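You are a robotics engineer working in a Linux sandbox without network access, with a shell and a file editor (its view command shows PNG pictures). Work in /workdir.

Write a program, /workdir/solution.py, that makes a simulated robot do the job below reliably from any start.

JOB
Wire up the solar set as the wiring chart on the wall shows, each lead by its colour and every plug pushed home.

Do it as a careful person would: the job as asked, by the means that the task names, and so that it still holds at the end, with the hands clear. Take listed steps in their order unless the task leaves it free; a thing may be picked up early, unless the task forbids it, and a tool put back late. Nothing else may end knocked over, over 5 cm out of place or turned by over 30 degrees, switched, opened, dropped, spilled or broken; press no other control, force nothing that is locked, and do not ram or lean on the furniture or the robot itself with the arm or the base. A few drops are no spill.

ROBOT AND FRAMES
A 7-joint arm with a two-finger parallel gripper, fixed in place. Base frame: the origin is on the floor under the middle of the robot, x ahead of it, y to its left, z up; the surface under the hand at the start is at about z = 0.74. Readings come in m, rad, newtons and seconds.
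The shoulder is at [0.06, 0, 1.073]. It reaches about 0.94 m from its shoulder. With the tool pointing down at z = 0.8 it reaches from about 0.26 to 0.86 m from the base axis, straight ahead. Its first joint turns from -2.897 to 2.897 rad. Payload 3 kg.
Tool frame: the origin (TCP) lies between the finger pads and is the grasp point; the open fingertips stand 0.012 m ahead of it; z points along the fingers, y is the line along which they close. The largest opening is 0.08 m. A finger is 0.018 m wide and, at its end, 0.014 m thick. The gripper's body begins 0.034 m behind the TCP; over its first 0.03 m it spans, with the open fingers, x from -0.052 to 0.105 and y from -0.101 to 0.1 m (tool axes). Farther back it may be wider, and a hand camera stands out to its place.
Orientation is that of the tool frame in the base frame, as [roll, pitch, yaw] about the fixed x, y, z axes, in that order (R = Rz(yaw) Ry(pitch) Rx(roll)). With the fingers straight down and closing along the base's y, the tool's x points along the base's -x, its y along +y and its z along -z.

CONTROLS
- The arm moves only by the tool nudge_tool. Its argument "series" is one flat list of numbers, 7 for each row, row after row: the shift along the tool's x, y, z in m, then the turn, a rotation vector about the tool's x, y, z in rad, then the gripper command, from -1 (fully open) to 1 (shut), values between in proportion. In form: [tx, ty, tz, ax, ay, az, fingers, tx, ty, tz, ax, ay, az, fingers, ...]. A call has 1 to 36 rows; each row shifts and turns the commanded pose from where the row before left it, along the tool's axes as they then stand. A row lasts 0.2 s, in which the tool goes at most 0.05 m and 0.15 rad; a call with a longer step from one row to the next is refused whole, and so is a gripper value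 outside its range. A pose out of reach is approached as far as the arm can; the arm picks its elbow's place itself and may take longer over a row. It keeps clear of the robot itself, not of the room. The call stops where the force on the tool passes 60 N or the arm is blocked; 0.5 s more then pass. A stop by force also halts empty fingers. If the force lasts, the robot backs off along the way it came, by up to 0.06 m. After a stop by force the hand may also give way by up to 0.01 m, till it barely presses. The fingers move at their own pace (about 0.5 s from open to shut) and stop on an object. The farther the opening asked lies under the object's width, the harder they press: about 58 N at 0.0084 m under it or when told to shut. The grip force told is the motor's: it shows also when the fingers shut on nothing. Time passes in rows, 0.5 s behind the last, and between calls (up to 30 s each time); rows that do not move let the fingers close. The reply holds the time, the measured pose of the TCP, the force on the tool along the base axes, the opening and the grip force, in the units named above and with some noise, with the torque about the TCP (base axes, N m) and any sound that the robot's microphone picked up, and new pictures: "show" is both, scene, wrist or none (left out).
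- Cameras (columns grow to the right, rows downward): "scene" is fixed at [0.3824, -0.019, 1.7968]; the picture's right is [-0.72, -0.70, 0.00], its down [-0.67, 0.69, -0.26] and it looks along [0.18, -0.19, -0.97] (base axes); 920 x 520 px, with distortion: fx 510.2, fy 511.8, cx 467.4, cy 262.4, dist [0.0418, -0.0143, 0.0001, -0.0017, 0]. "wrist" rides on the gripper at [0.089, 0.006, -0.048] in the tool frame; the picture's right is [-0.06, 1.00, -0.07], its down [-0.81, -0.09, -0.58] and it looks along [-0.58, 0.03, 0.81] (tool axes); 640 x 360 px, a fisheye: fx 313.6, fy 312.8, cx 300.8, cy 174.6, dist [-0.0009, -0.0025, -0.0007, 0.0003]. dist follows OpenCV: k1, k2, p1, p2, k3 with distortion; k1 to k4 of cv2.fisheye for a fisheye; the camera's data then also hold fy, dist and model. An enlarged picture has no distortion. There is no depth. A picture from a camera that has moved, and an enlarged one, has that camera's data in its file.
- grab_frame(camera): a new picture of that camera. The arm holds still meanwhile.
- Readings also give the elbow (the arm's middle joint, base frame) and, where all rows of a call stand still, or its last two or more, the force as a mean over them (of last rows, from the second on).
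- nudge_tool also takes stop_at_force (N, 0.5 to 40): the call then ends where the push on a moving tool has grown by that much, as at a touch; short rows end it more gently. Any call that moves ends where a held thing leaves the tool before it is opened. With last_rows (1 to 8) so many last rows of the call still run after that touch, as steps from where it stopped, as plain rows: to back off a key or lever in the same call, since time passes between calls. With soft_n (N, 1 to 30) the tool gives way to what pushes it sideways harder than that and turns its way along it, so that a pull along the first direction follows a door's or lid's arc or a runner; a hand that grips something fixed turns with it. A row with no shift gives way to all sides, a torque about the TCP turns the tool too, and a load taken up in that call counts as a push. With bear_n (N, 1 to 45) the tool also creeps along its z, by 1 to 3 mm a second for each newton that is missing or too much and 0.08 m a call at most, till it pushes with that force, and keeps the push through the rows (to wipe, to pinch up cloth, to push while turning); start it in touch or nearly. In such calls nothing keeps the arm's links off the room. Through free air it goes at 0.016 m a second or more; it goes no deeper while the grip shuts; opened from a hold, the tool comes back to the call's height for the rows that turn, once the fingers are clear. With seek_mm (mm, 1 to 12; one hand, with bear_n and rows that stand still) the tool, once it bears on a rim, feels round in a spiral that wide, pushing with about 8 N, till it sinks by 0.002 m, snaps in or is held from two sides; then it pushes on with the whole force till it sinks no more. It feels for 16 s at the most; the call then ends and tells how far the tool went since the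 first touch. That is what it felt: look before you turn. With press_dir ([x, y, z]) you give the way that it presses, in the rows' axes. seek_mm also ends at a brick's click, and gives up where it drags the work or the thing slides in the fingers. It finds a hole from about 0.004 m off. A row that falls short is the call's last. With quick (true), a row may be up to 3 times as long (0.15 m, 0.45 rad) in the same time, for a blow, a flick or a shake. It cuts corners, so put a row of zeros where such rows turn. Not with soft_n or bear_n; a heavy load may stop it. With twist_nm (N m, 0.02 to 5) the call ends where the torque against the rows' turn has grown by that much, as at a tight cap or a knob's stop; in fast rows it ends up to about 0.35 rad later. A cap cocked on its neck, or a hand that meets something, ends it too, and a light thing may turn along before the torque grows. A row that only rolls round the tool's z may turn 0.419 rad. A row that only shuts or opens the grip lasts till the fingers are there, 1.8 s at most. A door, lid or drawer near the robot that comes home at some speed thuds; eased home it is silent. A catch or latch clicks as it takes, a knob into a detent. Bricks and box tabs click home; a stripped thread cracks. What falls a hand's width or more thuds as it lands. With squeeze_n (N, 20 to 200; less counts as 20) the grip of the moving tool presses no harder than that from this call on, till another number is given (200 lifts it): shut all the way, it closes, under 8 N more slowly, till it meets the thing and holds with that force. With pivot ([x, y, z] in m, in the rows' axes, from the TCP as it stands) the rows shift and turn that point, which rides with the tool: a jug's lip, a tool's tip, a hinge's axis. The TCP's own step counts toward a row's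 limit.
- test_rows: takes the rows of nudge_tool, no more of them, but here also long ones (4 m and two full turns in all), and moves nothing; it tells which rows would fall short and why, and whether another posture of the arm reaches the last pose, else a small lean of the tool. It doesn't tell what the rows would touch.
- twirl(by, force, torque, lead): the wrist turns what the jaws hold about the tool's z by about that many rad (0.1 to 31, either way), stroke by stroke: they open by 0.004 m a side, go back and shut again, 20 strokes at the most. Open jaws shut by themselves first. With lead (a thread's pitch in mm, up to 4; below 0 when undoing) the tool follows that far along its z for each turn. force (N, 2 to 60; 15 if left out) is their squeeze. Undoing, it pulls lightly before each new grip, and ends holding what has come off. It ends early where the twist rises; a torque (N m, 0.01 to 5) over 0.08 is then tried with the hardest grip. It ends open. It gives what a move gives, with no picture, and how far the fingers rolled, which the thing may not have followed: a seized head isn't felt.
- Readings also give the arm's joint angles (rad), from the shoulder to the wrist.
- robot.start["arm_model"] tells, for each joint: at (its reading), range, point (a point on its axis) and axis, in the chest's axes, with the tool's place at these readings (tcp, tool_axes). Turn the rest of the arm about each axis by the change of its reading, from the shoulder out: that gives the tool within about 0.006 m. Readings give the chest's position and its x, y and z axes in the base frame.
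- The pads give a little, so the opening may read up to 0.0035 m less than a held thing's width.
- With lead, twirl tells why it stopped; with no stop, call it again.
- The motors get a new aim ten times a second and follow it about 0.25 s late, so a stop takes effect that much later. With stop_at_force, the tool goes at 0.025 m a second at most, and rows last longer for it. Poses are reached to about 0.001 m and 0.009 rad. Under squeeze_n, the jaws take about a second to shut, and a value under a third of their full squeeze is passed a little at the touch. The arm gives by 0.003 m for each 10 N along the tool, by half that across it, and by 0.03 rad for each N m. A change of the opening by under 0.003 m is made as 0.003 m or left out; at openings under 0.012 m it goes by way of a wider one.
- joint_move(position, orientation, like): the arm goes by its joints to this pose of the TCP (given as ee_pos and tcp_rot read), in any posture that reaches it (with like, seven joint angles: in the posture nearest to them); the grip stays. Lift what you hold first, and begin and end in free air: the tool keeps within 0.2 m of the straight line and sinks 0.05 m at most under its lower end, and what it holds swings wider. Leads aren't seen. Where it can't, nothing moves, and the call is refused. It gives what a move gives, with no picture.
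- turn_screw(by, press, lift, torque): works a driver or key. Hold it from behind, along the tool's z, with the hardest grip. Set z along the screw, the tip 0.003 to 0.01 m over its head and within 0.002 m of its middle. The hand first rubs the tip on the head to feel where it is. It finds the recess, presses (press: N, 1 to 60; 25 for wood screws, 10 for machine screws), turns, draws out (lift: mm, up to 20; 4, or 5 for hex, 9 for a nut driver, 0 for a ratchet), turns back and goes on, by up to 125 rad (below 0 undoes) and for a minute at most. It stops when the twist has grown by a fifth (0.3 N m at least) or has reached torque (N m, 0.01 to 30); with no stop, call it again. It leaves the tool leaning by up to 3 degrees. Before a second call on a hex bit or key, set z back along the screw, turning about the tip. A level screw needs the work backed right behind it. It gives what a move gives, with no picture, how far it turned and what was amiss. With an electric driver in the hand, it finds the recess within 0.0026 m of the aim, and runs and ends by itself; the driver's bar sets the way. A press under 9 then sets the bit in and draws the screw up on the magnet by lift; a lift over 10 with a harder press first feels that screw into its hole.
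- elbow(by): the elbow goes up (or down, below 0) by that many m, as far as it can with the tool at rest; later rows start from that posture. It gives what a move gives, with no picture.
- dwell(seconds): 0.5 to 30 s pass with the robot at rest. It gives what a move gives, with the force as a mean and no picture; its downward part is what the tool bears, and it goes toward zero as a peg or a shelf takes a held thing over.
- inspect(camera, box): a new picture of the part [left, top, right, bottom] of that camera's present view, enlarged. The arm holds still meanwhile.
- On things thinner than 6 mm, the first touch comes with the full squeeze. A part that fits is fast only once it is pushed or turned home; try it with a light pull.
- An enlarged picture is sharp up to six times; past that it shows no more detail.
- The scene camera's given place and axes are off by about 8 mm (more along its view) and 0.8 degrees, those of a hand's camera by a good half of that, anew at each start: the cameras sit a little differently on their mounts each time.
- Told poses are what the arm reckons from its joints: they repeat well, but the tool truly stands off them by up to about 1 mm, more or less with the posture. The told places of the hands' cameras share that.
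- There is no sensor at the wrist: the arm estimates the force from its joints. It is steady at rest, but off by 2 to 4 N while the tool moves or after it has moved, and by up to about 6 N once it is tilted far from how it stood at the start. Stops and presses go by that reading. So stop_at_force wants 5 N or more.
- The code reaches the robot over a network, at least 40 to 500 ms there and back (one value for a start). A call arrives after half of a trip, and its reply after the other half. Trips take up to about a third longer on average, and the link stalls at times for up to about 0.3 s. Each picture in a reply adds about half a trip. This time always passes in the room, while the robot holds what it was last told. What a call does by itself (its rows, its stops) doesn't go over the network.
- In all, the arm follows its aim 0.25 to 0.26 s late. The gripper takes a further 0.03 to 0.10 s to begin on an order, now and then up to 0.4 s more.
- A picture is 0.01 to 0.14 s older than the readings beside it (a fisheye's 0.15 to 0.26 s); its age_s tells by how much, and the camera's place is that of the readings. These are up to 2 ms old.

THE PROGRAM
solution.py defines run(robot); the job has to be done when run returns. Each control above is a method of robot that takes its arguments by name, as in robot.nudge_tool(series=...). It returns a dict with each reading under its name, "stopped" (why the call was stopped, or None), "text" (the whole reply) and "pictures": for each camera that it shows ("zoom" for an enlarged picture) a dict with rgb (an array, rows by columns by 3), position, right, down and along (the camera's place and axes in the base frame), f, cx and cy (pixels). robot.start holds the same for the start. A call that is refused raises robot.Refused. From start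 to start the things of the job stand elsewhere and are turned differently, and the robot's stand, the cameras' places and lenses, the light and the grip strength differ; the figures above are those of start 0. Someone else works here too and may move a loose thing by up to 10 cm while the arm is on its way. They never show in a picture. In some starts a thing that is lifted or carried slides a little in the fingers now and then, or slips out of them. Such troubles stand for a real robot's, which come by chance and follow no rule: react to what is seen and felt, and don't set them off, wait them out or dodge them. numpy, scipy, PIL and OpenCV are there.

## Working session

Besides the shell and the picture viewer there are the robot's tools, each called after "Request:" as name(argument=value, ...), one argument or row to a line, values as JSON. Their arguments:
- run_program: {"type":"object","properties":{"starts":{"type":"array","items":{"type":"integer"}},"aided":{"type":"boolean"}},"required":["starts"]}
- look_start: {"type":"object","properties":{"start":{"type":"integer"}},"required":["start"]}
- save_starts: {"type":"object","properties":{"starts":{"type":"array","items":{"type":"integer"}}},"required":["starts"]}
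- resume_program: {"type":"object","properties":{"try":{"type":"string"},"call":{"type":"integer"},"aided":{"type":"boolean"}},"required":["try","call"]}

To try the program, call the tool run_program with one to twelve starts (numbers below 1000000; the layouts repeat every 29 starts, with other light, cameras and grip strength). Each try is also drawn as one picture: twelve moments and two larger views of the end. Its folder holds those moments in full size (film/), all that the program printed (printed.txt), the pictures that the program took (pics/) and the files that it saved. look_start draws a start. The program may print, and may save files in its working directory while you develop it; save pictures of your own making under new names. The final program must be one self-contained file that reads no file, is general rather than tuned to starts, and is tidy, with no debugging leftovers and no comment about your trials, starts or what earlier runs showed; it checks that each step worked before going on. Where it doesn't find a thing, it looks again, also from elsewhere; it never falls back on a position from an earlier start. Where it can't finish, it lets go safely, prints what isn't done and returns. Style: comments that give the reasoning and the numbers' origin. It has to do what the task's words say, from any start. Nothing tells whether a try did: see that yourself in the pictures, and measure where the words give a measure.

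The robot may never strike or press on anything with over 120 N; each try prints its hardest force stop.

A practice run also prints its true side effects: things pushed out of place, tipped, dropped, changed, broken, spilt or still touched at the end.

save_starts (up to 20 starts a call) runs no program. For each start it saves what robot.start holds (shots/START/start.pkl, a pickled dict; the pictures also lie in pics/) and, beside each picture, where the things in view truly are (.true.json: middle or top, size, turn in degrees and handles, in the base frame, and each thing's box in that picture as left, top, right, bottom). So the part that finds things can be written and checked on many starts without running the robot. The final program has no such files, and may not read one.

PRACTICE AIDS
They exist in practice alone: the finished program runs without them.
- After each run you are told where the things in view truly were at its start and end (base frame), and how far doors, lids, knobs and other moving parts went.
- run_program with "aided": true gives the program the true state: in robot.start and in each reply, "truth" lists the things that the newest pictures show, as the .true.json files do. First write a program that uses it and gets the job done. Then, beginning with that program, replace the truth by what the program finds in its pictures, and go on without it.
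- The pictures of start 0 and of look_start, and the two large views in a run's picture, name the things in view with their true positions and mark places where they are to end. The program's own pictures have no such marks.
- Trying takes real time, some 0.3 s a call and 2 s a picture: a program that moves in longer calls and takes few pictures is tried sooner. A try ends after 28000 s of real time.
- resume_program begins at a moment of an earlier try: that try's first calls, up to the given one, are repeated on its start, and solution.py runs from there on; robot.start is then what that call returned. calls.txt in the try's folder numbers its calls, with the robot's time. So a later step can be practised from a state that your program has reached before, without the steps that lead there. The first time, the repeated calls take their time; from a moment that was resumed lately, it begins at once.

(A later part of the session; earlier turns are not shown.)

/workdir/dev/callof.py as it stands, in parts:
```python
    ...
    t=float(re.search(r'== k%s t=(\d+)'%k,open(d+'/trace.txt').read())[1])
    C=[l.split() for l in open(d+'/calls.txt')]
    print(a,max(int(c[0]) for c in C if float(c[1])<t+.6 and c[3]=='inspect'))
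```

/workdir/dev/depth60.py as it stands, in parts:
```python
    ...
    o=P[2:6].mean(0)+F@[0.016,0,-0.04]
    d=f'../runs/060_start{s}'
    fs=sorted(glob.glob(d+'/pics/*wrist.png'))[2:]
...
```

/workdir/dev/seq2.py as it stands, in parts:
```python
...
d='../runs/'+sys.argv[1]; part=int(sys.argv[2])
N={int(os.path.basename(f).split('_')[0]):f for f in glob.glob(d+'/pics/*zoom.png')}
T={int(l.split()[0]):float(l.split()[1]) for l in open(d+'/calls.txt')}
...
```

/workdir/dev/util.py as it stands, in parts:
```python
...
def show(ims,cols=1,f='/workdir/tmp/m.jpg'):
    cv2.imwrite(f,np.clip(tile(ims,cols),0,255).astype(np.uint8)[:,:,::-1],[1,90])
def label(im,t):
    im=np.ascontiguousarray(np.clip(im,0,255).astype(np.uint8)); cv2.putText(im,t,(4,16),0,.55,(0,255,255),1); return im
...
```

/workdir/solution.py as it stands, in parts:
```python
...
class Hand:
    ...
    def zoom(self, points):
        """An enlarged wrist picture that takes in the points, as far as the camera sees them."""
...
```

```bash
cd /workdir/dev; cmp ../solution.py ../runs/060_start1741/solution.py && echo "solution.py unchanged"; cat > fail60.py <<'E'
from util import *
ims=[]
for s,n,c in ((1741,457,407),(1751,173,140),(1764,492,441),(1768,518,466)):
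    d=f'../runs/060_start{s}'
    zs=sorted(int(os.path.basename(f).split('_')[0]) for f in glob.glob(d+'/pics/*zoom.png'))
    trip=[z for z in zs if z+1 in zs and z+2 in zs]
    i=trip.index(n)
    for t,name in ((trip[i-1],'before'),(trip[i+1],'after')):
        row=[cv2.imread(f'{d}/pics/{t+k:03d}_zoom.png')[::-1,::-1,::-1] for k in range(3)]
        ims.append(label(np.hstack([cv2.resize(r,(300,250),interpolation=cv2.INTER_AREA) for r in row]),f'{s} {name}'))
    L=[l.split() for l in open(d+'/calls.txt')]
    k=c-2
    while not all(L[k-j][3]=='inspect' for j in range(3)): k-=1
    print(s,' '.join(f"{L[j][0]}:{L[j][3][:4]}{float(L[j][1])-float(L[j-1][1]):.1f}" for j in range(k+1,c)))
show(ims,2)
E
python3 fail60.py
```

```text
solution.py unchanged
1741 382:nudg3.6 383:nudg1.7 384:insp0.2 385:test0.3 386:nudg2.8 387:test0.2 388:nudg1.8 389:nudg2.4 390:nudg2.8 391:nudg0.8 392:nudg1.2 393:nudg19.5 394:nudg5.3 395:nudg1.0 396:nudg0.8 397:nudg2.3 398:nudg2.8 399:nudg3.8 400:nudg1.2 401:test0.2 402:test0.1 403:nudg4.7 404:nudg1.0 405:insp0.1 406:nudg7.9 407:join4.1
1751 128:test1.4 129:test0.3 130:nudg3.7 131:test0.3 132:nudg2.1 133:nudg3.3 134:nudg1.4 135:test0.3 136:nudg4.7 137:nudg1.2 138:insp0.3 139:nudg8.6 140:join2.7
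1764 417:nudg3.4 418:nudg1.7 419:insp0.0 420:test0.3 421:nudg2.7 422:test0.0 423:nudg1.8 424:nudg2.3 425:nudg2.7 426:nudg0.8 427:nudg1.1 428:nudg19.4 429:nudg3.9 430:nudg0.8 431:nudg0.7 432:nudg2.1 433:nudg3.8 434:nudg0.9 435:test0.0 436:test0.1 437:nudg5.3 438:nudg1.0 439:insp0.0 440:nudg8.6 441:join4.4
1768 449:test0.7 450:test0.2 451:nudg4.0 452:test0.2 453:nudg1.8 454:nudg2.4 455:nudg3.1 456:nudg0.9 457:nudg2.6 458:nudg1.0 459:nudg1.1 460:nudg1.2 461:test0.1 462:nudg4.8 463:nudg1.1 464:insp0.1 465:nudg8.0 466:join3.1
```

View /workdir/tmp/m.jpg

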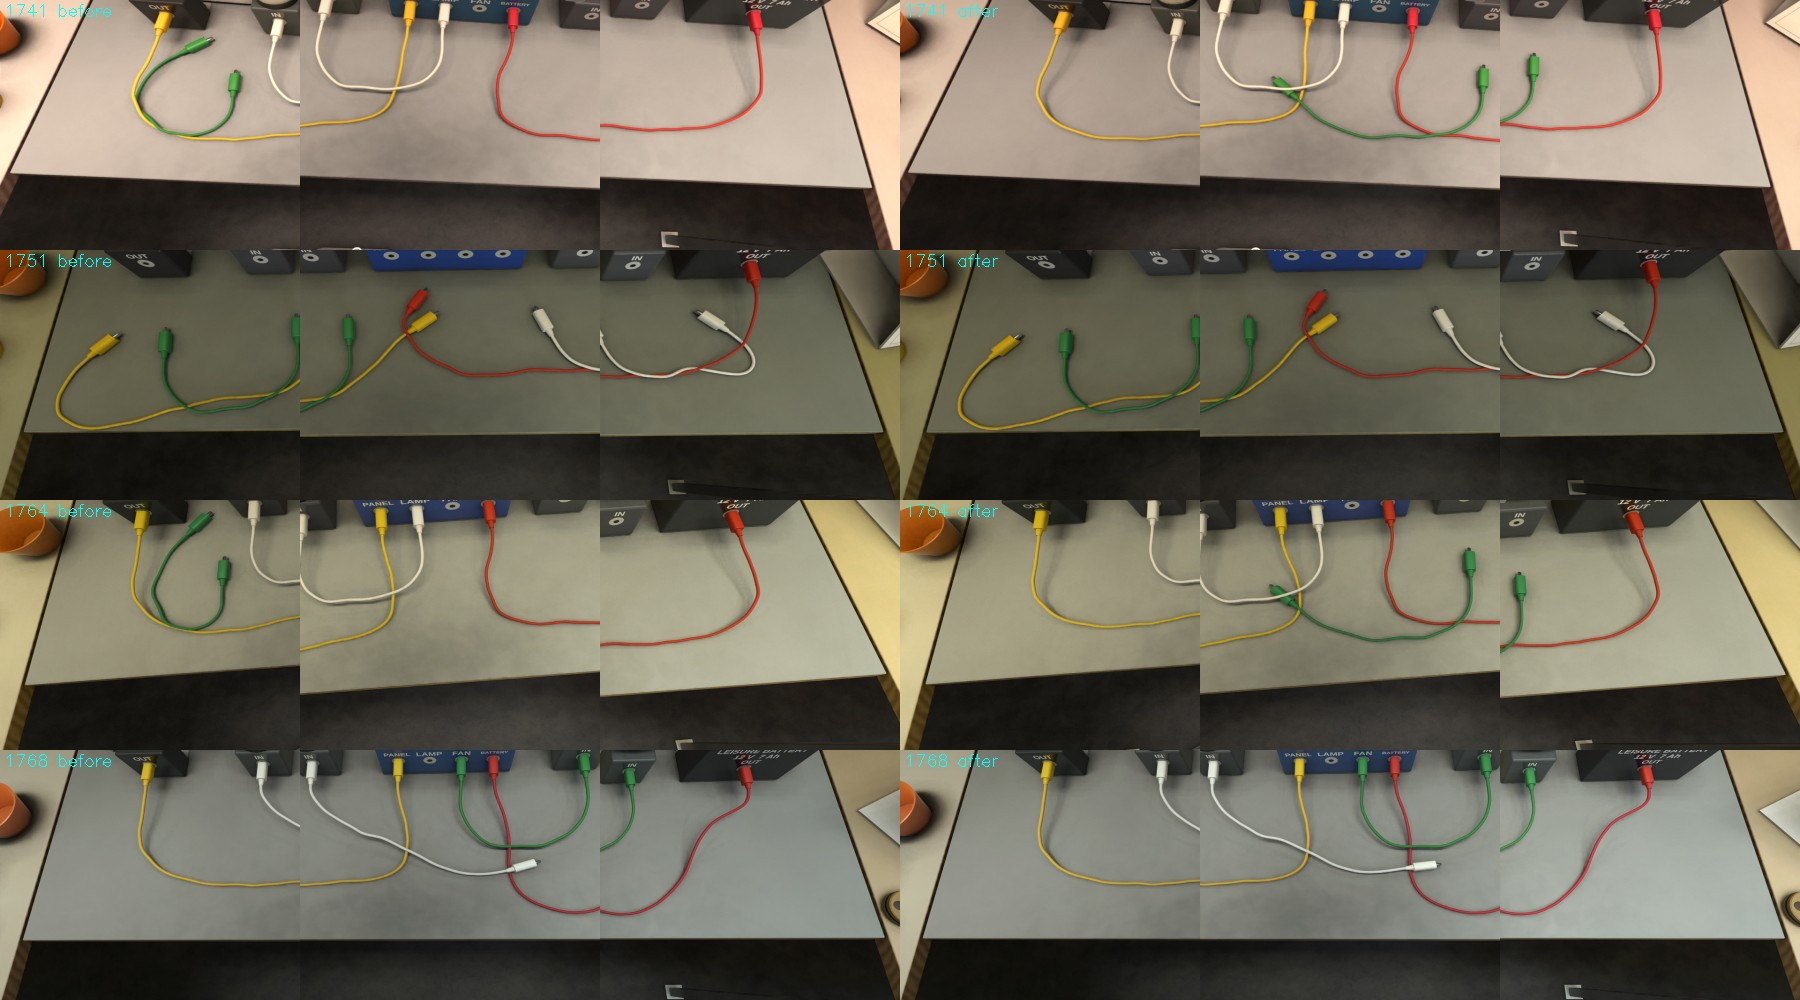

